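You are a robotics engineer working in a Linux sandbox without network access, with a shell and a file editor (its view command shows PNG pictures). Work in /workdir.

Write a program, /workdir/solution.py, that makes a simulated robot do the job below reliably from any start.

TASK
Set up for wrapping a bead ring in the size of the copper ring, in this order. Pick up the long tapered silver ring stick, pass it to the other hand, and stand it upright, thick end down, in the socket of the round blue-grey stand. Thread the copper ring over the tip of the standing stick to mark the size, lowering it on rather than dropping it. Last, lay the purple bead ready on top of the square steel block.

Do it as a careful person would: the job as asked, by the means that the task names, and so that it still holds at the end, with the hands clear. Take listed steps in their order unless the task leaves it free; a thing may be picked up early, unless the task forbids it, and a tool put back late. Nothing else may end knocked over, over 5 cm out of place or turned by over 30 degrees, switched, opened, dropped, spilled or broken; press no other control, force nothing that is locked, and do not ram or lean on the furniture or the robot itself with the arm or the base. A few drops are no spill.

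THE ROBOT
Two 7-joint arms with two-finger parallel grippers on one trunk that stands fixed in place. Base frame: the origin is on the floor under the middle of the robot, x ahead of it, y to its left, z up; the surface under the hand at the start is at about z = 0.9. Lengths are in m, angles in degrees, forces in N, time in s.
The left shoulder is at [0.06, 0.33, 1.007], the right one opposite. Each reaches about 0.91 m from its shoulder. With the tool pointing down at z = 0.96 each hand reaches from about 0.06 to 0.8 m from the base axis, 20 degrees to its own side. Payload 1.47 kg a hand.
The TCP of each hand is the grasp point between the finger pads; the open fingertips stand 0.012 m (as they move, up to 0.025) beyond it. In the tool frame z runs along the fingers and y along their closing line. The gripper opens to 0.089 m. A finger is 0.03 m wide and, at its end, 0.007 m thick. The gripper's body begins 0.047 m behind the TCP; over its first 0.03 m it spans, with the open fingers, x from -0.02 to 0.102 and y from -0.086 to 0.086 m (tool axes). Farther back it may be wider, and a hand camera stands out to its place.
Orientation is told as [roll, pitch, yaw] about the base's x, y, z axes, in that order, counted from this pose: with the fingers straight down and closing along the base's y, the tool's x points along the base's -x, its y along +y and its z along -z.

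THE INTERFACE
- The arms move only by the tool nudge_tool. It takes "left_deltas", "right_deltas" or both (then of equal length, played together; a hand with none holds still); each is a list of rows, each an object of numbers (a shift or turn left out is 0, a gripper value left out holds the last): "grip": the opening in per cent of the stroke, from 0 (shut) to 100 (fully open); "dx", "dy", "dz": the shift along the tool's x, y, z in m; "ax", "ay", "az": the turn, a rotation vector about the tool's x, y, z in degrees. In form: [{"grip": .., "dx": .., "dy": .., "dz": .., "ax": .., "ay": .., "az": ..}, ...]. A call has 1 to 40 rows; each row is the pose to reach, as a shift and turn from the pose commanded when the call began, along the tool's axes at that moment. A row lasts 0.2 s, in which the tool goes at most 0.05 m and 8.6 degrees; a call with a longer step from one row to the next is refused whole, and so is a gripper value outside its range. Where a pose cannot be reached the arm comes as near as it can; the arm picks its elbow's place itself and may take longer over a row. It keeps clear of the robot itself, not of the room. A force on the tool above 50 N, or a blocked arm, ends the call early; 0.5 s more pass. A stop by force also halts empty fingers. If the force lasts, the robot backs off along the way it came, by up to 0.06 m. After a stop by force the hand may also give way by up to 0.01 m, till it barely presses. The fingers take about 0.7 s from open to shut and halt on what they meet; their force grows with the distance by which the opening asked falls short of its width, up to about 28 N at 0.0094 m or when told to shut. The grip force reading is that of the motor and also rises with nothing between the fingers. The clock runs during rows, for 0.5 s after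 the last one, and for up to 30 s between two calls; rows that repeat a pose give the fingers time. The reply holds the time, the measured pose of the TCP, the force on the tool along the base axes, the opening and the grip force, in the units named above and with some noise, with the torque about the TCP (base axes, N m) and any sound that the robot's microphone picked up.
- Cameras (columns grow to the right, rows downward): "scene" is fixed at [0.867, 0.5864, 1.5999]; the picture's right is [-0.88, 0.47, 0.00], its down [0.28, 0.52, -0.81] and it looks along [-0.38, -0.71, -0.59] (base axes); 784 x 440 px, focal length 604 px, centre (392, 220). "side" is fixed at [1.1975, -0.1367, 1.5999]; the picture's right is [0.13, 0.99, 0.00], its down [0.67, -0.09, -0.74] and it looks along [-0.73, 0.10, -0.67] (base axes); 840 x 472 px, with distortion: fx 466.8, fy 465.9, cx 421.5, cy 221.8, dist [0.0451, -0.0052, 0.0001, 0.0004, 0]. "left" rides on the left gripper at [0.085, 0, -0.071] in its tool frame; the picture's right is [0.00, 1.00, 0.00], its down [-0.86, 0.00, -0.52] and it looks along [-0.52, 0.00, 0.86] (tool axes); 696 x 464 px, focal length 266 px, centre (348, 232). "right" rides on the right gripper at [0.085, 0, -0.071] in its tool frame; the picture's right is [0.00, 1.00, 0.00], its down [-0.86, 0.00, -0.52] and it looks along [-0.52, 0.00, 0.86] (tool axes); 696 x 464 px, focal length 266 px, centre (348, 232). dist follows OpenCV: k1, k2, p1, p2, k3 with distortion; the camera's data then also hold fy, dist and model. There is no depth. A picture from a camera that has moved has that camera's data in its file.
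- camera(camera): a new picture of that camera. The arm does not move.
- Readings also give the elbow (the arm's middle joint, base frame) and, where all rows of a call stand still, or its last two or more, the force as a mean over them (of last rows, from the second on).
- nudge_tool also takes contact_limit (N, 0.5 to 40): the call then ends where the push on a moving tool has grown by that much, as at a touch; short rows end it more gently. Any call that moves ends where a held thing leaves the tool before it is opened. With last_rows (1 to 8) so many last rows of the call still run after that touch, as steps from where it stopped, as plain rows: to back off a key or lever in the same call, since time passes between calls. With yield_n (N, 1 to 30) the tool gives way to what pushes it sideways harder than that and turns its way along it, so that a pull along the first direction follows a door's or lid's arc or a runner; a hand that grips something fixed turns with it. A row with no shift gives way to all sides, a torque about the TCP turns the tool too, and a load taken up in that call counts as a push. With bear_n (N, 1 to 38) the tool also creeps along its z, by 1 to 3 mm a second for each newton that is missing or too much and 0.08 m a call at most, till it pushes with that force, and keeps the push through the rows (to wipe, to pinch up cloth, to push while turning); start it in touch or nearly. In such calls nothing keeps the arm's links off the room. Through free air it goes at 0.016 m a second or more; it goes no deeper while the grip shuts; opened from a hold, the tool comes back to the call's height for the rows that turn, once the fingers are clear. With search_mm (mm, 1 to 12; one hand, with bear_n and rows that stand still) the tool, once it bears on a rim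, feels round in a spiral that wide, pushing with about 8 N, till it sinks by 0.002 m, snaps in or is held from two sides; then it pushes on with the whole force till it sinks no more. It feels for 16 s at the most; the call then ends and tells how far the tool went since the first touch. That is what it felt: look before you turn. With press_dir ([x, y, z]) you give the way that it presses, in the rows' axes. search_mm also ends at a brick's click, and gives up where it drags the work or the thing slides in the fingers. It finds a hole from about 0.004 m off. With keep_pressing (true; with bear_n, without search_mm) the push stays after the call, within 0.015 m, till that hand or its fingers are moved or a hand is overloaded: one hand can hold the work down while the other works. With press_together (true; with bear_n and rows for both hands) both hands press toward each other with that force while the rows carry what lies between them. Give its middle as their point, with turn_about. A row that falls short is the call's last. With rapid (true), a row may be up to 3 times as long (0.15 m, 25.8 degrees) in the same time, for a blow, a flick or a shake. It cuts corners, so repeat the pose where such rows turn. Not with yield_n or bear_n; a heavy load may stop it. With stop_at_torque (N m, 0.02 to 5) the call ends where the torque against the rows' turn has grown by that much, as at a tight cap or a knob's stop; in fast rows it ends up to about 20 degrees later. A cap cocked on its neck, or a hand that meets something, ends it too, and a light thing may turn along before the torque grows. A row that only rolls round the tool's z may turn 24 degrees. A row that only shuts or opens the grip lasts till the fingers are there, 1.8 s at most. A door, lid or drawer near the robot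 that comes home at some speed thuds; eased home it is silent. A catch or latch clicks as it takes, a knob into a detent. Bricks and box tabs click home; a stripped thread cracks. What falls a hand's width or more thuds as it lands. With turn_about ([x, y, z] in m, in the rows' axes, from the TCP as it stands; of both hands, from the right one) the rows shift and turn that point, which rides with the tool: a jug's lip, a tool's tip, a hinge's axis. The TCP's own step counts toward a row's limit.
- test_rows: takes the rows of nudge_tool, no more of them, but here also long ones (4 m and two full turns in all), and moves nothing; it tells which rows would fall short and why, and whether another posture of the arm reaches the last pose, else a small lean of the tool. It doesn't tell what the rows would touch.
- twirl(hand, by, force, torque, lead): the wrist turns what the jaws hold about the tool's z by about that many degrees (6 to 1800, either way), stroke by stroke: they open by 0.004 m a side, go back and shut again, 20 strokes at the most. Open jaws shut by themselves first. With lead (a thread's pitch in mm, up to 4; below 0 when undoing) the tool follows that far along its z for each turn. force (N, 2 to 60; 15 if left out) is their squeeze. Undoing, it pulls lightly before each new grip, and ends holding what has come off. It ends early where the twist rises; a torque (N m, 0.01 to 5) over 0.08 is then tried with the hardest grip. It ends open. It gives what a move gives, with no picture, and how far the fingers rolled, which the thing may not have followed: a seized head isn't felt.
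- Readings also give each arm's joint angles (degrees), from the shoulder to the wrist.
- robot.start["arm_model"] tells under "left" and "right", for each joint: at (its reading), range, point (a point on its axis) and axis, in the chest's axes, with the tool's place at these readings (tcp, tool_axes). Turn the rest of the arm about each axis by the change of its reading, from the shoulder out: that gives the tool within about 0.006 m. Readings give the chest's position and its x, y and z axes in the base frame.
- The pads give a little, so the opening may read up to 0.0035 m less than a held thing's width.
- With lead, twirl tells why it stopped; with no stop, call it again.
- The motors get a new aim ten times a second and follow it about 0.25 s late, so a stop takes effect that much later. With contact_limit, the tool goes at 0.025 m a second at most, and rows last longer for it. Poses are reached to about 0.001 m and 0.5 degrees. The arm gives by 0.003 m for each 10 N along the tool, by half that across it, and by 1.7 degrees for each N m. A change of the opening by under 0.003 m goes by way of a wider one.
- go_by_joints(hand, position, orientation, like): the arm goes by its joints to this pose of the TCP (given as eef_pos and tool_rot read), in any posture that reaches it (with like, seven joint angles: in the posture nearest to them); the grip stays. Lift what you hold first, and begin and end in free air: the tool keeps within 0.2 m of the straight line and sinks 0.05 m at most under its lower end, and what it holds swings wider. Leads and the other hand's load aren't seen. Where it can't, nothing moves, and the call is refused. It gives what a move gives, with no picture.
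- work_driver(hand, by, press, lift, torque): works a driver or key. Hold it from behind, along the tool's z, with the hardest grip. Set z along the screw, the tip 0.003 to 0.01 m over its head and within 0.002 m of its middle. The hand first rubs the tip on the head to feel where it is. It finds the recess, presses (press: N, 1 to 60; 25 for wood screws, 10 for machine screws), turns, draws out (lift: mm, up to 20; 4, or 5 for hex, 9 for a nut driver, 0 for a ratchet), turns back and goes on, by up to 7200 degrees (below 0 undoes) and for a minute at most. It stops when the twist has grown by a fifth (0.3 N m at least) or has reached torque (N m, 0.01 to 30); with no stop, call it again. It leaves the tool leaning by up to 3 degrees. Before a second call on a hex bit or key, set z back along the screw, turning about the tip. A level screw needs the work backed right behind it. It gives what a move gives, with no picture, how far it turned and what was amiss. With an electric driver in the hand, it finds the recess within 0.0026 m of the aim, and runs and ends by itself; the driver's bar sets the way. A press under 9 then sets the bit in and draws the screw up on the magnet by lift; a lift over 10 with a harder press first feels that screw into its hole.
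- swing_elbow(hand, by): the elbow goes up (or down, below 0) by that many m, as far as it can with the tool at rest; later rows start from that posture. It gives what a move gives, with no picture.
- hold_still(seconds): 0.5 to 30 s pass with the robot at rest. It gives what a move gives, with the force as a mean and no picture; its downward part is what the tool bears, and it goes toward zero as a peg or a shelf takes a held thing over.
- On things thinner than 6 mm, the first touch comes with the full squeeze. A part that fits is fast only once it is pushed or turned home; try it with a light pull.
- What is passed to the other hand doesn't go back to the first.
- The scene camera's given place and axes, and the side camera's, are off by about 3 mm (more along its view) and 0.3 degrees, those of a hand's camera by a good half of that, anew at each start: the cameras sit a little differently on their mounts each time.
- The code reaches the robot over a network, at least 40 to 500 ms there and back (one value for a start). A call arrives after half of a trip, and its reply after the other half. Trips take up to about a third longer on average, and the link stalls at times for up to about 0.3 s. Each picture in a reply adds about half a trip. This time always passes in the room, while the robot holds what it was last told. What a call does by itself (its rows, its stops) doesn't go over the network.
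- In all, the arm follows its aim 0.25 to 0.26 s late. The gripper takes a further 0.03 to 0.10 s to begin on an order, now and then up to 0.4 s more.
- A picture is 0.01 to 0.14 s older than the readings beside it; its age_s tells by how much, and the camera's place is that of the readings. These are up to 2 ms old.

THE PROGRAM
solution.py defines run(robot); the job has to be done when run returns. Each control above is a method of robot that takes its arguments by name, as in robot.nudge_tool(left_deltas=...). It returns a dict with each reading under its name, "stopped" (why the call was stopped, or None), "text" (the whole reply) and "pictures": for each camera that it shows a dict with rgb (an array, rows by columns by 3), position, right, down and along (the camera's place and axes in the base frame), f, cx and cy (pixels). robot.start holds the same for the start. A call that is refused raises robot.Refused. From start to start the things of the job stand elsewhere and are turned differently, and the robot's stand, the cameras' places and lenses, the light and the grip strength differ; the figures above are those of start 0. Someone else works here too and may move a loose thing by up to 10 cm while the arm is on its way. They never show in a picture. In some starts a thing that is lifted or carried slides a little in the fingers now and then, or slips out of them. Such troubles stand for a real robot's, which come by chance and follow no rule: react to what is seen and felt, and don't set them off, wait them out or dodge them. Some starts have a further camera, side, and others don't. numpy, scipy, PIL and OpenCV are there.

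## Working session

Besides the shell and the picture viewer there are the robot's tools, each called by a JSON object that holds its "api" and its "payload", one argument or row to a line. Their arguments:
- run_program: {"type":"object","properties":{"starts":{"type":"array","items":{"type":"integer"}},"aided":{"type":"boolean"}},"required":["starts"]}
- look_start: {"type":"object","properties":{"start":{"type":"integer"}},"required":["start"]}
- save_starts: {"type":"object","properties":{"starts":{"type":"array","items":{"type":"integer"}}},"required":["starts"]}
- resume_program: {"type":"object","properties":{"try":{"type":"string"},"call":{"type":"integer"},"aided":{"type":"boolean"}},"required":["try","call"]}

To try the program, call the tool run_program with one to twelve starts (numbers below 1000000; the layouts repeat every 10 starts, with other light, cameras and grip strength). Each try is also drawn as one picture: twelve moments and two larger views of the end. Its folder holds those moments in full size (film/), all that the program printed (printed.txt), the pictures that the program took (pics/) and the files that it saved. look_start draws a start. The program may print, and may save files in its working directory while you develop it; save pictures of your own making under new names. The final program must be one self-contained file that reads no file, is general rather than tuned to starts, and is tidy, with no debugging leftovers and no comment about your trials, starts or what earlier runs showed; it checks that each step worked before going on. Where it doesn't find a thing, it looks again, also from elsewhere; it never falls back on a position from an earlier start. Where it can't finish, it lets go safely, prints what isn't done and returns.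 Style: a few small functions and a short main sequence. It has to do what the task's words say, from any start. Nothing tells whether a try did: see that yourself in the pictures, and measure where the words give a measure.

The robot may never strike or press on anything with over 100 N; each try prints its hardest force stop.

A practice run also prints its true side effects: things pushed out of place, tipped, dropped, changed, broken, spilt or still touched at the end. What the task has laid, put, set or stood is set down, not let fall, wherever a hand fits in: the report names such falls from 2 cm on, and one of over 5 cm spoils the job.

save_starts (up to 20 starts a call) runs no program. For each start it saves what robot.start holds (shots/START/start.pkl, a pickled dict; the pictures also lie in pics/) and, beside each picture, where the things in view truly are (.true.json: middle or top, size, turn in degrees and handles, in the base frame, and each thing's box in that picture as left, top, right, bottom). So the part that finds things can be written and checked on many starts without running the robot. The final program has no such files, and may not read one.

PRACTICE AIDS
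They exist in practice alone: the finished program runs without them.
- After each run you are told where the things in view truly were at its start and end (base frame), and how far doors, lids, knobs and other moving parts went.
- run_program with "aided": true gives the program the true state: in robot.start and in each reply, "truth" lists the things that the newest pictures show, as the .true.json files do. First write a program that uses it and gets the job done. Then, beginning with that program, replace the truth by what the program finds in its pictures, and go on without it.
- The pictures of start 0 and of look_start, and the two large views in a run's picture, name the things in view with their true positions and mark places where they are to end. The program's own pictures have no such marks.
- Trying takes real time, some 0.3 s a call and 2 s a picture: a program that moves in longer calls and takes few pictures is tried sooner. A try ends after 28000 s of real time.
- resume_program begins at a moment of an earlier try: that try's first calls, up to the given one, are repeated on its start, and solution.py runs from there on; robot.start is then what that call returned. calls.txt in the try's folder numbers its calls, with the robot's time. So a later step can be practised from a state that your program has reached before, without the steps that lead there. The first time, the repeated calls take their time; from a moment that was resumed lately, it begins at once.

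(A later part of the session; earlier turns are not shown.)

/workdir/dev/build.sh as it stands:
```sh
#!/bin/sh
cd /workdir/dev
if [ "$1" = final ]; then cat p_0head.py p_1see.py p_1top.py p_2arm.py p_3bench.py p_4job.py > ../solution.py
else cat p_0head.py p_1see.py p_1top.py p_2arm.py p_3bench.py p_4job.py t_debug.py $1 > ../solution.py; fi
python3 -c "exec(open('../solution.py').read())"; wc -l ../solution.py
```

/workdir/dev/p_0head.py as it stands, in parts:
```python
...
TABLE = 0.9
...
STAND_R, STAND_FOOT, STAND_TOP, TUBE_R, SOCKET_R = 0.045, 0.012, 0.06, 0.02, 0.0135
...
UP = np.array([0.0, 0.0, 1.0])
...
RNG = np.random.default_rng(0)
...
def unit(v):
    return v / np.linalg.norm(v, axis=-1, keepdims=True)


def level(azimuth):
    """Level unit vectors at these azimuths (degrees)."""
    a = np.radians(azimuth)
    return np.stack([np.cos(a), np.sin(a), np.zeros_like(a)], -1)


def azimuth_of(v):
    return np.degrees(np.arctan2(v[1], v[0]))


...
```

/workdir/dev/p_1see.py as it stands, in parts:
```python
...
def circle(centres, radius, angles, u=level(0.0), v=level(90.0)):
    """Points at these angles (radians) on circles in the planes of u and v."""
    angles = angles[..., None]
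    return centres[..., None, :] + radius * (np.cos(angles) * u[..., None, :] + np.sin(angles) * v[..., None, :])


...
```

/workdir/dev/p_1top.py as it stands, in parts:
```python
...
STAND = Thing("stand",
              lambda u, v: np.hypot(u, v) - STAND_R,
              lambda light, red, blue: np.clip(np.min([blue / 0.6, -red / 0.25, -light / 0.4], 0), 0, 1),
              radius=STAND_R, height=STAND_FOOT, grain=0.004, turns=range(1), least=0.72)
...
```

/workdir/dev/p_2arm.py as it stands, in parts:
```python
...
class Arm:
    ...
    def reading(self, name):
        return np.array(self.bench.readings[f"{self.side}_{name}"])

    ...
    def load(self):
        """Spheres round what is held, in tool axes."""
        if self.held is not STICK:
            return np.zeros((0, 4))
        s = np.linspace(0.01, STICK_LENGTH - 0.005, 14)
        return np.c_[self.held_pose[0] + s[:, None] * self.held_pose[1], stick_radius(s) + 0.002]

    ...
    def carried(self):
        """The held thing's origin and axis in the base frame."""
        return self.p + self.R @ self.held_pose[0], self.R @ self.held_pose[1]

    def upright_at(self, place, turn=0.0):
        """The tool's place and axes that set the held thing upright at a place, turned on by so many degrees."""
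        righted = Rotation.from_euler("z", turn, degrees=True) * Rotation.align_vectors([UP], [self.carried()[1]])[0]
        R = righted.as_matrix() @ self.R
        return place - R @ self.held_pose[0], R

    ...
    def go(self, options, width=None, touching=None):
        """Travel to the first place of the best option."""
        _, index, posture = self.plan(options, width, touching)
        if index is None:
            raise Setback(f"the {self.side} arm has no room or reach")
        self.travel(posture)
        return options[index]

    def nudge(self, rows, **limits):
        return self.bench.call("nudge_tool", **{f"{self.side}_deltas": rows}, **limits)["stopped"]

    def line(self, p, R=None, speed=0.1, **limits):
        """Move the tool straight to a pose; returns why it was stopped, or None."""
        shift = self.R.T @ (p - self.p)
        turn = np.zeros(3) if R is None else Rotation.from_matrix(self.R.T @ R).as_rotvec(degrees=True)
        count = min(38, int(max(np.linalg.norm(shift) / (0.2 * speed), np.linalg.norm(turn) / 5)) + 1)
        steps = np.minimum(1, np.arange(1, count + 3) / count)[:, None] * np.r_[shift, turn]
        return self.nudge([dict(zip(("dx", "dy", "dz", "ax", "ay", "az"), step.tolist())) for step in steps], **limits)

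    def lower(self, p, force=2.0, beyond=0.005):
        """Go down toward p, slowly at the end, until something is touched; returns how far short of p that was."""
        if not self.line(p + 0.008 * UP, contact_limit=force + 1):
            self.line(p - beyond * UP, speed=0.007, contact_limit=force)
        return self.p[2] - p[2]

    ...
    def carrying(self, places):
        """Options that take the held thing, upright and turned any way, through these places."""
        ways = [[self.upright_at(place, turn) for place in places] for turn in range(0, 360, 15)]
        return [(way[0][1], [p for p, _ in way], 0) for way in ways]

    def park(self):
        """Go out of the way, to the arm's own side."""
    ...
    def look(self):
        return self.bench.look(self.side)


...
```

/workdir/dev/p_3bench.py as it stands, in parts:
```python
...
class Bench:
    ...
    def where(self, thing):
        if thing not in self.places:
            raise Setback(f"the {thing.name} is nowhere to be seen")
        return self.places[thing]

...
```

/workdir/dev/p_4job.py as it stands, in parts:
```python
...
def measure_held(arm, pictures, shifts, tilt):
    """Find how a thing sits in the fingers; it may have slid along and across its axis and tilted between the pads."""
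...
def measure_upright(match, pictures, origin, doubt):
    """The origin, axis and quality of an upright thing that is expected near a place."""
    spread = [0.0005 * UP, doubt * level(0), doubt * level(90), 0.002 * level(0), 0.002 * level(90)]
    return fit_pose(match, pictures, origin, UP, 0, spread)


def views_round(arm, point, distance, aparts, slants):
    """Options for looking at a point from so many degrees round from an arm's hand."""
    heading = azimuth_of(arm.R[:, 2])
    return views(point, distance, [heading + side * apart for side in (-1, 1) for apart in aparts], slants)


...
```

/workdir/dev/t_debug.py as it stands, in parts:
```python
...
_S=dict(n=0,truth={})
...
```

{"api": "run_program", "payload": {
  "starts": [10,13,11],
  "aided": true
}}

```text
start 10: the program ran to its end; ended at 410 s after 271 calls; force stops 0; side effects: ring stick is still touched; picture: runs/015_start10/film.png
truly, at the start (base frame, m): ring stick middle [0.737, -0.086, 0.91], turned 90.0 degrees; ring stick stand socket top [0.35, 0.08, 0.912], turned -90.0 degrees; copper ring middle [0.362, 0.162, 0.903], turned -112.0 degrees; amethyst bead middle [0.206, -0.213, 0.903], turned -151.0 degrees; steel bench block top [0.586, -0.002, 0.919], turned 5.0 degrees; ring stick stand middle [0.35, 0.08, 0.93], turned -90.0 degrees; jade bead middle [0.42, -0.17, 0.903], turned -90.0 degrees; steel bench block middle [0.586, -0.002, 0.909], turned 13.0 degrees
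truly, at the end (base frame, m): ring stick middle [0.348, 0.081, 1.107], turned -83.0 degrees; ring stick stand socket top [0.35, 0.08, 0.912], turned -90.0 degrees; copper ring middle [0.362, 0.162, 0.903], turned -112.0 degrees; amethyst bead middle [0.206, -0.213, 0.903], turned -151.0 degrees; steel bench block top [0.586, -0.002, 0.919], turned 5.0 degrees; ring stick stand middle [0.35, 0.08, 0.93], turned -90.0 degrees; steel bench block middle [0.586, -0.002, 0.909], turned 13.0 degrees; jade bead middle [0.42, -0.17, 0.903], turned -90.0 degrees; stone bead middle [0.757, 0.078, 0.903], turned -94.0 degrees
truly, parts that move: green ring box lid turns from 0 (shut) to 95 (open) degrees: -0 at the start, -0 to -0 on the way, -0 at the end; wire nippers handle turns from 20 (shut) to 0 (open) degrees: 20 at the start, 20 to 20 on the way, 20 at the end; chain-nose pliers handle turns from 34 (shut) to 0 (open) degrees: 34 at the start, 34 to 34 on the way, 34 at the end
None

start 13: the program ran to its end; ended at 421 s after 276 calls; force stops 0; side effects: ring stick is still touched; picture: runs/015_start13/film.png
truly, at the start (base frame, m): ring stick middle [0.787, 0.264, 0.91], turned 90.0 degrees; ring stick stand socket top [0.4, 0.43, 0.912], turned -90.0 degrees; copper ring middle [0.477, 0.375, 0.903], turned 62.0 degrees; amethyst bead middle [0.439, 0.223, 0.903], turned 49.0 degrees; steel bench block top [0.612, 0.072, 0.919], turned -132.0 degrees; ring stick stand middle [0.4, 0.43, 0.93], turned -90.0 degrees; jade bead middle [0.47, 0.18, 0.903], turned -90.0 degrees; steel bench block middle [0.612, 0.072, 0.909], turned -124.0 degrees
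truly, at the end (base frame, m): ring stick middle [0.399, 0.435, 1.107], turned -97.0 degrees; ring stick stand socket top [0.4, 0.43, 0.912], turned -90.0 degrees; copper ring middle [0.477, 0.375, 0.903], turned 62.0 degrees; amethyst bead middle [0.439, 0.223, 0.903], turned 49.0 degrees; steel bench block top [0.612, 0.072, 0.919], turned -132.0 degrees; ring stick stand middle [0.4, 0.43, 0.93], turned -90.0 degrees; jade bead middle [0.47, 0.18, 0.903], turned -90.0 degrees; stone bead middle [0.808, 0.428, 0.903], turned -94.0 degrees; steel bench block middle [0.612, 0.072, 0.909], turned -124.0 degrees
truly, parts that move: chain-nose pliers handle turns from 34 (shut) to 0 (open) degrees: 34 at the start, 34 to 34 on the way, 34 at the end; wire nippers handle turns from 20 (shut) to 0 (open) degrees: 20 at the start, 20 to 20 on the way, 20 at the end; green ring box lid turns from 0 (shut) to 95 (open) degrees: -0 at the start, -0 to -0 on the way, -0 at the end
None

start 11: the program ran to its end; ended at 390 s after 272 calls; force stops 0; side effects: ring stick is still touched; picture: runs/015_start11/film.png
truly, at the start (base frame, m): ring stick middle [0.787, -0.236, 0.91], turned 90.0 degrees; ring stick stand socket top [0.4, -0.07, 0.912], turned -90.0 degrees; copper ring middle [0.454, 0.058, 0.903], turned 124.0 degrees; amethyst bead middle [0.417, -0.375, 0.903], turned -11.0 degrees; steel bench block top [0.711, -0.11, 0.919], turned -77.0 degrees; ring stick stand middle [0.4, -0.07, 0.93], turned -90.0 degrees; jade bead middle [0.47, -0.32, 0.903], turned -90.0 degrees
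truly, at the end (base frame, m): ring stick middle [0.406, -0.093, 1.101], turned -84.0 degrees; ring stick stand socket top [0.4, -0.07, 0.912], turned -90.0 degrees; copper ring middle [0.454, 0.058, 0.903], turned 124.0 degrees; amethyst bead middle [0.417, -0.375, 0.903], turned -11.0 degrees; steel bench block top [0.711, -0.11, 0.919], turned -77.0 degrees; ring stick stand middle [0.4, -0.07, 0.93], turned -90.0 degrees; jade bead middle [0.47, -0.32, 0.903], turned -90.0 degrees; steel bench block middle [0.711, -0.11, 0.909], turned -69.0 degrees; stone bead middle [0.807, -0.072, 0.903], turned -94.0 degrees
truly, parts that move: green ring box lid turns from 0 (shut) to 95 (open) degrees: -0 at the start, -0 to -0 on the way, -0 at the end; wire nippers handle turns from 20 (shut) to 0 (open) degrees: 20 at the start, 20 to 20 on the way, 20 at the end; chain-nose pliers handle turns from 34 (shut) to 0 (open) degrees: 34 at the start, 34 to 34 on the way, 34 at the end
None
```

```bash
cd /workdir; python3 -c "
import numpy as np, cv2
np.set_printoptions(precision=1,suppress=True,linewidth=170,threshold=9999)
ims=[]
for s in (10,13,11):
    a=np.load(f'runs/015_start{s}/pecks.npy'); ok=a[:,5]<-3.2; print(s,ok.sum(), 'stopped',(a[:,6]>0).sum(), 'z of stops',np.percentile(a[a[:,6]>0,5],[5,50,95]), 'succ mean',a[ok,3:5].mean(0),a[ok,3:5].std(0)); print(''.join('.o'[int(k)] for k in ok))
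    im=np.full((400,400,3),255,np.uint8); cv2.circle(im,(200,200),60,(200,200,200),1)
    for r,k in zip(a,ok): cv2.circle(im,(int(200+60*r[3]),int(200+60*r[4])),4,(0,160,0) if k else (0,0,255),-1)
    ims.append(im)
cv2.imwrite('dev/a.png',np.hstack(ims))
"; grep -h FIT runs/015_*/log.txt | grep -v pass_ | cut -c1-220
```

```text
10 8 stopped 62 z of stops [0.1 0.3 0.6] succ mean [-1.  -0.5] [0.3 0.6]
.o......o..........o.........o.o...o............o....................o
13 5 stopped 66 z of stops [0.3 0.5 0.8] succ mean [-0.5  0.7] [0.4 0.3]
..o.......o..o.o..o...................................................
11 2 stopped 68 z of stops [-0.2  0.2  3.6] succ mean [ 0.8 -1.1] [0.4 0.3]
.....o.....o..........................................................
FIT insert_stick.upright stand_score q 0.41 origin [0.3497 0.0798 0.8998] d [-0.3 -2.2 -0.2] axis [-0.001  0.001  1.   ] was [0. 0. 1.] mid  ([0.35, 0.08, 0.93], -90.0, 0)
FIT insert_stick.held stick_score q 1.15 origin [0.349  0.0819 0.99  ] d [-1.3  0.   0.2] axis [ 0.014 -0.001  1.   ] was [-0.003 -0.     1.   ] mid [0.351  0.0818 1.135 ] ([0.351, 0.082, 1.135], -83.0, 1)
FIT insert_stick.upright stand_score q 0.45 origin [0.3498 0.08   0.9   ] d [0.1 0.2 0. ] axis [-0.001  0.001  1.   ] was [0. 0. 1.] mid  ([0.35, 0.08, 0.93], -90.0, 0)
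FIT insert_stick.held stick_score q 0.90 origin [0.347  0.0796 0.9726] d [-1.2 -0.8  0.1] axis [0.015 0.006 1.   ] was [ 0.004 -0.002  1.   ] mid [0.3492 0.0804 1.1176] ([0.349, 0.08, 1.117], -82.0, 0)
FIT insert_stick.upright stand_score q 0.43 origin [0.3496 0.0799 0.8998] d [-0.2 -0.1 -0.2] axis [-0.     0.001  1.   ] was [0. 0. 1.] mid  ([0.35, 0.08, 0.93], -90.0, 0)
FIT insert_stick.held stick_score q 1.09 origin [0.3502 0.0796 0.9619] d [ 1.6 -0.  -0.2] axis [-0.015  0.009  1.   ] was [0.001 0.004 1.   ] mid [0.348  0.0809 1.1069] ([0.348, 0.081, 1.107], -83.0, 1)
FIT insert_stick.upright stand_score q 0.39 origin [ 0.3992 -0.0699  0.9   ] d [ 0.2 -0.9 -0. ] axis [0. 0. 1.] was [0. 0. 1.] mid  ([0.4, -0.07, 0.93], -90.0, 0)
FIT insert_stick.held stick_score q 1.19 origin [ 0.3979 -0.0679  0.9887] d [-0.8  0.7 -1.4] axis [0.002 0.005 1.   ] was [ 0.001 -0.001  1.   ] mid [ 0.3982 -0.0673  1.1337] ([0.399, -0.068, 1.134], -86.0, 1)
FIT insert_stick.upright stand_score q 0.39 origin [ 0.3996 -0.0697  0.8994] d [ 0.4  0.2 -0.6] axis [-0.     0.001  1.   ] was [0. 0. 1.] mid  ([0.4, -0.07, 0.93], -90.0, 0)
FIT insert_stick.held stick_score q 1.09 origin [ 0.399  -0.0706  0.9719] d [ 0.1 -0.1  0.2] axis [0.001 0.014 1.   ] was [0.002 0.005 1.   ] mid [ 0.3991 -0.0686  1.1169] ([0.4, -0.071, 1.117], -86.0, 1)
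FIT insert_stick.upright stand_score q 0.36 origin [ 0.3993 -0.0695  0.9   ] d [-0.3  0.2 -0. ] axis [-0.001  0.     1.   ] was [0. 0. 1.] mid  ([0.4, -0.07, 0.93], -90.0, 0)
FIT insert_stick.held stick_score q 0.54 origin [ 0.3924 -0.0703  0.9642] d [-6.7 -1.3  0.8] axis [0.03  0.005 1.   ] was [-0.005 -0.002  1.   ] mid [ 0.3967 -0.0696  1.1091] ([0.406, -0.093, 1.101], -84.0, 19)
FIT insert_stick.upright stand_score q 0.47 origin [0.3999 0.4296 0.9002] d [ 1.9 -2.4  0.2] axis [-0. -0.  1.] was [0. 0. 1.] mid  ([0.4, 0.43, 0.93], -90.0, 0)
FIT insert_stick.held stick_score q 1.27 origin [0.3981 0.43   0.9896] d [-0.9 -0.6 -0.2] axis [0.01 0.01 1.  ] was [-0.002  0.002  1.   ] mid [0.3996 0.4314 1.1346] ([0.4, 0.431, 1.135], -97.0, 1)
FIT insert_stick.upright stand_score q 0.49 origin [0.4003 0.4294 0.8998] d [ 0.4 -0.2 -0.2] axis [ 0.    -0.001  1.   ] was [0. 0. 1.] mid  ([0.4, 0.43, 0.93], -90.0, 0)
FIT insert_stick.held stick_score q 1.02 origin [0.4001 0.4308 0.9724] d [ 0.  -0.6  0.4] axis [ 0.001 -0.     1.   ] was [0.002 0.001 1.   ] mid [0.4003 0.4308 1.1174] ([0.4, 0.432, 1.117], -97.0, 0)
FIT insert_stick.upright stand_score q 0.36 origin [0.4001 0.4294 0.8991] d [-0.2 -0.1 -0.9] axis [ 0.001 -0.002  1.   ] was [0. 0. 1.] mid  ([0.4, 0.43, 0.93], -90.0, 0)
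FIT insert_stick.held stick_score q 0.75 origin [0.3992 0.4236 0.9624] d [ 0.4 -4.2 -0.4] axis [-0.002  0.034  0.999] was [ 0.002 -0.     1.   ] mid [0.3989 0.4285 1.1073] ([0.399, 0.435, 1.107], -97.0, 5)
```

View /workdir/dev/a.png

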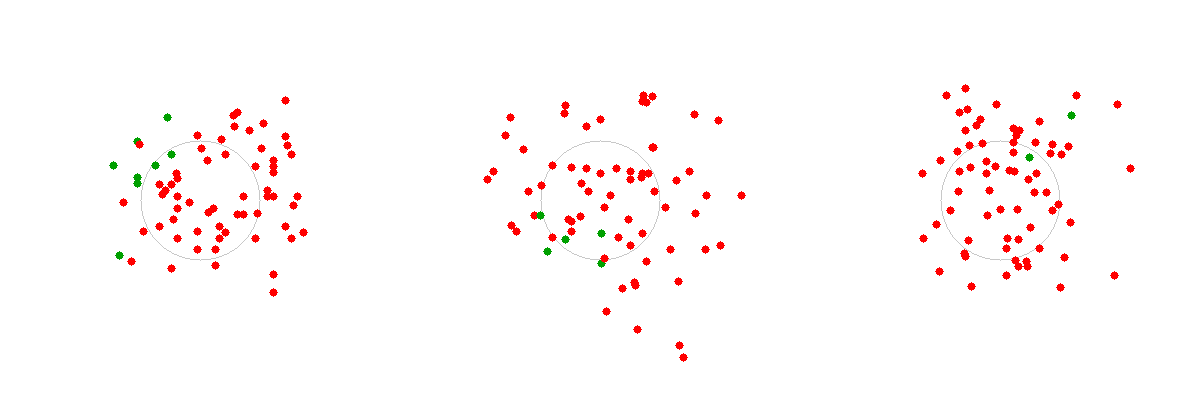

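```bash
cd /workdir/dev; python3 - <<'E'
s=open('p_2arm.py').read()
s=s.replace('''    def upright_at(self, place, turn=0.0):
        """The tool's place and axes that set the held thing upright at a place, turned on by so many degrees."""
        righted = Rotation.from_euler("z", turn, degrees=True) * Rotation.align_vectors([UP], [self.carried()[1]])[0]
''','''    def holding_at(self, place, axis=UP, turn=0.0):
        """The tool's place and axes that hold the thing at a place along an axis, turned on by so many degrees."""
        righted = Rotation.from_euler("z", turn, degrees=True) * Rotation.align_vectors([axis], [self.carried()[1]])[0]
''')
s=s.replace("self.upright_at(place, turn)","self.holding_at(place, UP, turn)")
old=s[s.index("    def line(self"):s.index("    def lower(self")]
new='''    def follow(self, poses, speed=0.1, **limits):
        """Move the tool in straight lines through these poses; returns why it was stopped, or None."""
        steps = [np.zeros(6)]
        for p, R in poses:
            goal = np.r_[self.R.T @ (p - self.p), Rotation.from_matrix(self.R.T @ R).as_rotvec(degrees=True)]
            shift, turn = np.linalg.norm((goal - steps[-1]).reshape(2, 3), axis=1)
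            count = min(38 // len(poses), int(max(shift / (0.2 * speed), turn / 5)) + 1)
            steps += list(np.linspace(steps[-1], goal, count + 1)[1:])
        rows = [dict(zip(("dx", "dy", "dz", "ax", "ay", "az"), step.tolist())) for step in steps[1:] + steps[-1:] * 2]
        return self.nudge(rows, **limits)

    def line(self, p, R=None, **how):
        return self.follow([(p, self.R if R is None else R)], **how)

'''
s=s.replace(old,new)
open('p_2arm.py','w').write(s)
s=open('p_4job.py').read().replace('upright_at','holding_at'); open('p_4job.py','w').write(s)
E
cat > x_tilt.py <<'E'

class Done(BaseException): pass
def insert_stick(arm):
    bench = arm.bench
    arm.other.park()
    stand = bench.where(STAND)[0]
    arm.go(arm.carrying([stand + height * UP for height in (STAND_TOP + 0.03, STAND_FOOT)]), touching=STAND)
    arm.other.go(views_round(arm, stand + STAND_TOP * UP, 0.2, (70, 90, 110), (50, 60, 70)))
    res=[]; R0=arm.R
    for k in range(13):
        was=arm.held_pose[1]; s0=stand
        pictures = [arm.other.look(), arm.look()]
        place, _, quality = measure_upright(stand_score, pictures, stand, 0.003)
        stand = np.r_[place[:2], TABLE]
        measure_held(arm, pictures, (0.002, 0.002), 0.05)
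        if k: res[-1]+=' slip %s stand %s'%(np.degrees(np.cross(was,arm.held_pose[1])).round(1),((stand-s0)*1e3).round(1)[:2])
        if k==12: break
        mode=(0,180,90)[k%3]
        h=level(azimuth_of(arm.R[:,2])+mode); ea=RNG.uniform(0,360); err=0.002*level(ea)
        rim=stand+STAND_TOP*UP+err; tilted=unit(UP+0.18*h)
        arm.line(*arm.holding_at(rim+0.03*UP-0.004*h,tilted))
        z1=arm.lower(arm.holding_at(rim-0.004*h,tilted)[0],1.5,0.006)
        st=arm.follow([arm.holding_at(rim+0.004*h,tilted),arm.holding_at(rim+0.001*h)],speed=0.004,bear_n=3,press_dir=(arm.R.T@-UP).tolist())
        z2=arm.carried()[0][2]-rim[2]; F=arm.reading('force')
        z3=arm.lower(arm.holding_at(stand+STAND_FOOT*UP)[0],3)
        res.append('mode %d err %d z1 %.1f z2 %.1f z3 %.1f F %s %s %s'%(mode,(ea-azimuth_of(h))%360,z1*1e3,z2*1e3,z3*1e3,F,arm.reading('force'),(st or '')[:60]))
        arm.line(arm.holding_at(stand+(STAND_TOP+0.03)*UP)[0],speed=0.05)
    open('res.txt','w').write('\n'.join(res)+'\n')
    raise Done()
_run2=run
def run(robot):
    try: _run2(robot)
    except Done: print(_S.get('sb'))
E
./build.sh x_tilt.py
```

```text
1077 ../solution.py
```

{"api": "run_program", "payload": {
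  "starts": [10,13,11],
  "aided": true
}}

```text
start 10: the program ran to its end; ended at 401 s after 157 calls; force stops 0; side effects: ring stick is still touched; picture: runs/016_start10/film.png
truly, at the start (base frame, m): ring stick middle [0.737, -0.086, 0.91], turned 90.0 degrees; ring stick stand socket top [0.35, 0.08, 0.912], turned -90.0 degrees; copper ring middle [0.362, 0.162, 0.903], turned -112.0 degrees; amethyst bead middle [0.206, -0.213, 0.903], turned -151.0 degrees; steel bench block top [0.586, -0.002, 0.919], turned 5.0 degrees; ring stick stand middle [0.35, 0.08, 0.93], turned -90.0 degrees; jade bead middle [0.42, -0.17, 0.903], turned -90.0 degrees; steel bench block middle [0.586, -0.002, 0.909], turned 13.0 degrees
truly, at the end (base frame, m): ring stick middle [0.349, 0.081, 1.135], turned -83.0 degrees; ring stick stand socket top [0.349, 0.08, 0.912], turned -91.0 degrees; copper ring middle [0.362, 0.162, 0.903], turned -112.0 degrees; amethyst bead middle [0.206, -0.213, 0.903], turned -151.0 degrees; steel bench block top [0.586, -0.002, 0.919], turned 5.0 degrees; ring stick stand middle [0.349, 0.08, 0.93], turned -91.0 degrees; steel bench block middle [0.586, -0.002, 0.909], turned 13.0 degrees; jade bead middle [0.42, -0.17, 0.903], turned -90.0 degrees; stone bead middle [0.757, 0.078, 0.903], turned -94.0 degrees
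truly, parts that move: green ring box lid turns from 0 (shut) to 95 (open) degrees: -0 at the start, -0 to -0 on the way, -0 at the end; wire nippers handle turns from 20 (shut) to 0 (open) degrees: 20 at the start, 20 to 20 on the way, 20 at the end; chain-nose pliers handle turns from 34 (shut) to 0 (open) degrees: 34 at the start, 34 to 34 on the way, 34 at the end
None

start 13: the program ran to its end; ended at 406 s after 157 calls; force stops 0; side effects: ring stick is still touched; picture: runs/016_start13/film.png
truly, at the start (base frame, m): ring stick middle [0.787, 0.264, 0.91], turned 90.0 degrees; ring stick stand socket top [0.4, 0.43, 0.912], turned -90.0 degrees; copper ring middle [0.477, 0.375, 0.903], turned 62.0 degrees; amethyst bead middle [0.439, 0.223, 0.903], turned 49.0 degrees; steel bench block top [0.612, 0.072, 0.919], turned -132.0 degrees; ring stick stand middle [0.4, 0.43, 0.93], turned -90.0 degrees; jade bead middle [0.47, 0.18, 0.903], turned -90.0 degrees; steel bench block middle [0.612, 0.072, 0.909], turned -124.0 degrees
truly, at the end (base frame, m): ring stick middle [0.397, 0.427, 1.135], turned -99.0 degrees; ring stick stand socket top [0.396, 0.43, 0.912], turned -90.0 degrees; copper ring middle [0.477, 0.375, 0.903], turned 62.0 degrees; amethyst bead middle [0.439, 0.223, 0.903], turned 49.0 degrees; steel bench block top [0.612, 0.072, 0.919], turned -132.0 degrees; ring stick stand middle [0.396, 0.43, 0.93], turned -90.0 degrees; jade bead middle [0.47, 0.18, 0.903], turned -90.0 degrees; steel bench block middle [0.612, 0.072, 0.909], turned -124.0 degrees; stone bead middle [0.808, 0.428, 0.903], turned -94.0 degrees
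truly, parts that move: chain-nose pliers handle turns from 34 (shut) to 0 (open) degrees: 34 at the start, 34 to 34 on the way, 34 at the end; wire nippers handle turns from 20 (shut) to 0 (open) degrees: 20 at the start, 20 to 20 on the way, 20 at the end
None

start 11: the program ran to its end; ended at 396 s after 158 calls; force stops 0; side effects: ring stick is still touched; picture: runs/016_start11/film.png
truly, at the start (base frame, m): ring stick middle [0.787, -0.236, 0.91], turned 90.0 degrees; ring stick stand socket top [0.4, -0.07, 0.912], turned -90.0 degrees; copper ring middle [0.454, 0.058, 0.903], turned 124.0 degrees; amethyst bead middle [0.417, -0.375, 0.903], turned -11.0 degrees; steel bench block top [0.711, -0.11, 0.919], turned -77.0 degrees; ring stick stand middle [0.4, -0.07, 0.93], turned -90.0 degrees; jade bead middle [0.47, -0.32, 0.903], turned -90.0 degrees
truly, at the end (base frame, m): ring stick middle [0.4, -0.067, 1.135], turned -68.0 degrees; ring stick stand socket top [0.4, -0.068, 0.912], turned -90.0 degrees; copper ring middle [0.454, 0.058, 0.903], turned 124.0 degrees; amethyst bead middle [0.417, -0.375, 0.903], turned -11.0 degrees; steel bench block top [0.711, -0.11, 0.919], turned -77.0 degrees; ring stick stand middle [0.4, -0.068, 0.93], turned -90.0 degrees; jade bead middle [0.47, -0.32, 0.903], turned -90.0 degrees; steel bench block middle [0.711, -0.11, 0.909], turned -69.0 degrees; stone bead middle [0.807, -0.072, 0.903], turned -94.0 degrees
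truly, parts that move: green ring box lid turns from 0 (shut) to 95 (open) degrees: -0 at the start, -0 to -0 on the way, -0 at the end; wire nippers handle turns from 20 (shut) to 0 (open) degrees: 20 at the start, 20 to 20 on the way, 20 at the end; chain-nose pliers handle turns from 34 (shut) to 0 (open) degrees: 34 at the start, 34 to 34 on the way, 34 at the end
None
```

```bash
cd /workdir; for s in 10 13 11; do echo $s; cat runs/016_start$s/res.txt; done
```

```text
10
mode 0 err 230 z1 1.7 z2 0.5 z3 48.2 F [ 0.3 -0.3  3. ] [1.  1.1 0.2]  slip [ 0.3  4.3 -0.5] stand [-0.1  0.1]
mode 180 err 220 z1 0.8 z2 -0.1 z3 47.9 F [ 0.7 -0.4  1. ] [-0.5  1.   1.5]  slip [ 0.2 -3.8 -0.6] stand [-0.5 -0.2]
mode 90 err 260 z1 1.5 z2 -18.9 z3 3.7 F [2.6 1.3 0.9] [ 1.1  0.9 -2.6]  slip [ 0.1  0.9 -0.1] stand [-0.5  0. ]
mode 0 err 101 z1 0.6 z2 0.3 z3 48.3 F [-0.9 -2.5  2.1] [-0.7 -0.9  1. ]  slip [0.1 4.8 0.1] stand [ 0.2 -0.1]
mode 180 err 27 z1 1.3 z2 -17.2 z3 27.2 F [ 0.4 -1.2 -1.5] [ 1.2 -1.2 -2.5]  slip [-0.7 -2.8  1.4] stand [0.6 0.3]
mode 90 err 59 z1 0.8 z2 -20.4 z3 2.5 F [-0.4  0.8 -1.6] [-0.1  0.4 -2.4]  slip [-0.   0.5  0.1] stand [-0.3  0.1]
mode 0 err 186 z1 0.4 z2 -18.7 z3 0.4 F [ 0.7  0.8 -2.4] [ 0.6 -0.1 -0.7]  slip [-0.2  0.8  0.3] stand [ 0. -0.]
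mode 180 err 34 z1 0.4 z2 0.3 z3 48.3 F [ 1.2  0.8 -0.3] [1.3 1.  0. ]  slip [-0.3 -3.9  0.8] stand [-0.2  0. ]
mode 90 err 97 z1 1.4 z2 -22.4 z3 0.9 F [ 0.3 -0.2 -2.4] [-0.4  0.4 -0.4]  slip [ 0.1  0.5 -0.2] stand [-0.1 -0.1]
mode 0 err 26 z1 -1.1 z2 -17.5 z3 22.4 F [ 1.1  0.1 -1.5] [ 0.4  2.  -2.8]  slip [-0.1  0.8  0.1] stand [ 0.1 -0. ]
mode 180 err 15 z1 0.1 z2 -18.2 z3 0.6 F [ 1.4 -0.9 -3.2] [-0.1  0.2  0.1]  slip [-0.2 -0.1  0.3] stand [-0.3  0.1]
mode 90 err 83 z1 1.2 z2 -23.7 z3 6.2 F [-0.4  0.  -2.9] [ 0.5  1.9 -2.5]  slip [ 0.  -0.1 -0.1] stand [0.  0.1]
13
mode 0 err 64 z1 1.7 z2 0.1 z3 48.1 F [ 0.8 -1.5 -0.7] [ 0.8 -0.4  0.9]  slip [-0.   4.7 -0.3] stand [-0.1 -0.2]
mode 180 err 56 z1 0.2 z2 -22.2 z3 -0.2 F [-1.8  1.2  0.7] [-0.4  0.6  0.3]  slip [-0.2 -0.1  0.5] stand [ 0.1 -0.1]
mode 90 err 95 z1 0.5 z2 -20.9 z3 0.5 F [ 0.4  0.1 -1. ] [-1.6 -0.1 -2. ]  slip [ 0.4  0.1 -0.9] stand [-0. -0.]
mode 0 err 297 z1 0.8 z2 0.0 z3 47.8 F [-1.4  0.2  0.3] [-0.1  0.1  0.1]  slip [-0.3  6.8  0.4] stand [ 0.3 -0.1]
mode 180 err 223 z1 0.8 z2 0.2 z3 48.1 F [-0.7 -0.5  0.5] [ 0.3 -0.3  0.4]  slip [ 0.2 -6.4 -0.2] stand [-0.7  0.2]
mode 90 err 254 z1 0.6 z2 -23.6 z3 0.8 F [-0.2 -1.  -0.7] [-0.1 -0.5 -0.1]  slip [ 0.5  1.  -1.1] stand [ 0.2 -0. ]
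mode 0 err 22 z1 -2.3 z2 -20.8 z3 0.0 F [ 1.5 -2.1 -1. ] [-0.7  0.2  0.6]  slip [ 0.2  0.1 -0.6] stand [0.1 0.1]
mode 180 err 229 z1 0.9 z2 0.2 z3 48.2 F [-0.5 -1.2  1.7] [ 1.4 -0.8  0.7]  slip [ 0.2 -6.2 -0.6] stand [-0.1 -0. ]
mode 90 err 292 z1 1.5 z2 -21.9 z3 6.7 F [ 0.8 -1.  -1.9] [-1.4 -0.1 -2.6]  slip [-0.1 -0.3  0.1] stand [-1.9  0.2]
mode 0 err 219 z1 0.5 z2 0.0 z3 47.9 F [-0.2 -1.3  0.5] [0.9 0.8 1.8]  slip [0.  7.9 0.3] stand [-0.1  0. ]
mode 180 err 209 z1 1.0 z2 0.1 z3 47.9 F [0.6 0.6 0.8] [ 0.1 -0.4  0.9]  slip [-0.2 -6.2  0.2] stand [-0.3 -0. ]
mode 90 err 277 z1 0.7 z2 -22.1 z3 0.4 F [ 1.4  0.  -2. ] [-0.9 -0.3 -1.9]  slip [ 0.1 -0.6 -0.2] stand [-1.5  0.2]
11
mode 0 err 144 z1 1.2 z2 -0.1 z3 47.8 F [ 0.7 -1.8  1.4] [0.2 1.2 0.5]  slip [ 0.1  4.6 -0.3] stand [-0.3 -0. ]
mode 180 err 54 z1 3.8 z2 3.5 z3 51.5 F [0.7 1.4 1.1] [0.4 0.4 0.9]  slip [-0.2 -5.8  0.4] stand [ 0. -0.]
mode 90 err 189 z1 1.3 z2 -24.5 z3 16.5 F [ 0.4 -0.4 -1.4] [ 0.7  1.7 -1.8]  slip [ 0.5  0.1 -0.9] stand [ 0.3 -0.1]
mode 0 err 67 z1 1.6 z2 0.7 z3 48.6 F [-1.  -0.1  2.2] [-1.1  0.   1.6]  slip [ 0.3  7.6 -0.4] stand [0.  0.1]
mode 180 err 21 z1 0.2 z2 -20.9 z3 0.6 F [ 0.2  0.1 -2. ] [-1.6 -0.5  0. ]  slip [-0.1  2.5  0.3] stand [0.3 0.2]
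mode 90 err 44 z1 -0.2 z2 -21.5 z3 4.2 F [-0.3 -0.7 -2.5] [ 1.1 -0.2 -3. ]  slip [-0.1 -0.1  0.2] stand [0.7 0.7]
mode 0 err 160 z1 0.6 z2 0.2 z3 48.2 F [-0.1 -0.3 -0.9] [-0.7  0.2  1.6]  slip [ 0.1  3.7 -0.3] stand [0. 0.]
mode 180 err 0 z1 -0.4 z2 -16.5 z3 22.4 F [ 0.8 -1.7 -0.7] [-1.1  0.8 -1.9]  slip [-0.1 -2.4  0.2] stand [-0.7  1.4]
mode 90 err 270 z1 1.7 z2 -23.0 z3 0.5 F [-0.3 -0.2 -2.9] [ 1.3 -0.2  0. ]  slip [ 0. -0. -0.] stand [0.1 0.1]
mode 0 err 262 z1 3.6 z2 2.7 z3 50.6 F [ 0.3 -0.7  0.6] [ 0.2 -0.7  1.1]  slip [0.  6.5 0.1] stand [0. 0.]
mode 180 err 81 z1 0.6 z2 0.4 z3 48.3 F [-0.7 -0.1  2.1] [-1.2  0.8  0.3]  slip [-0.1 -3.8  0.3] stand [-0.1 -0. ]
mode 90 err 153 z1 0.7 z2 -27.0 z3 0.6 F [ 0.1 -0.1 -2.3] [ 0.2  1.  -0.4]  slip [ 0.2 -0.1 -0.7] stand [0.1 0. ]
```

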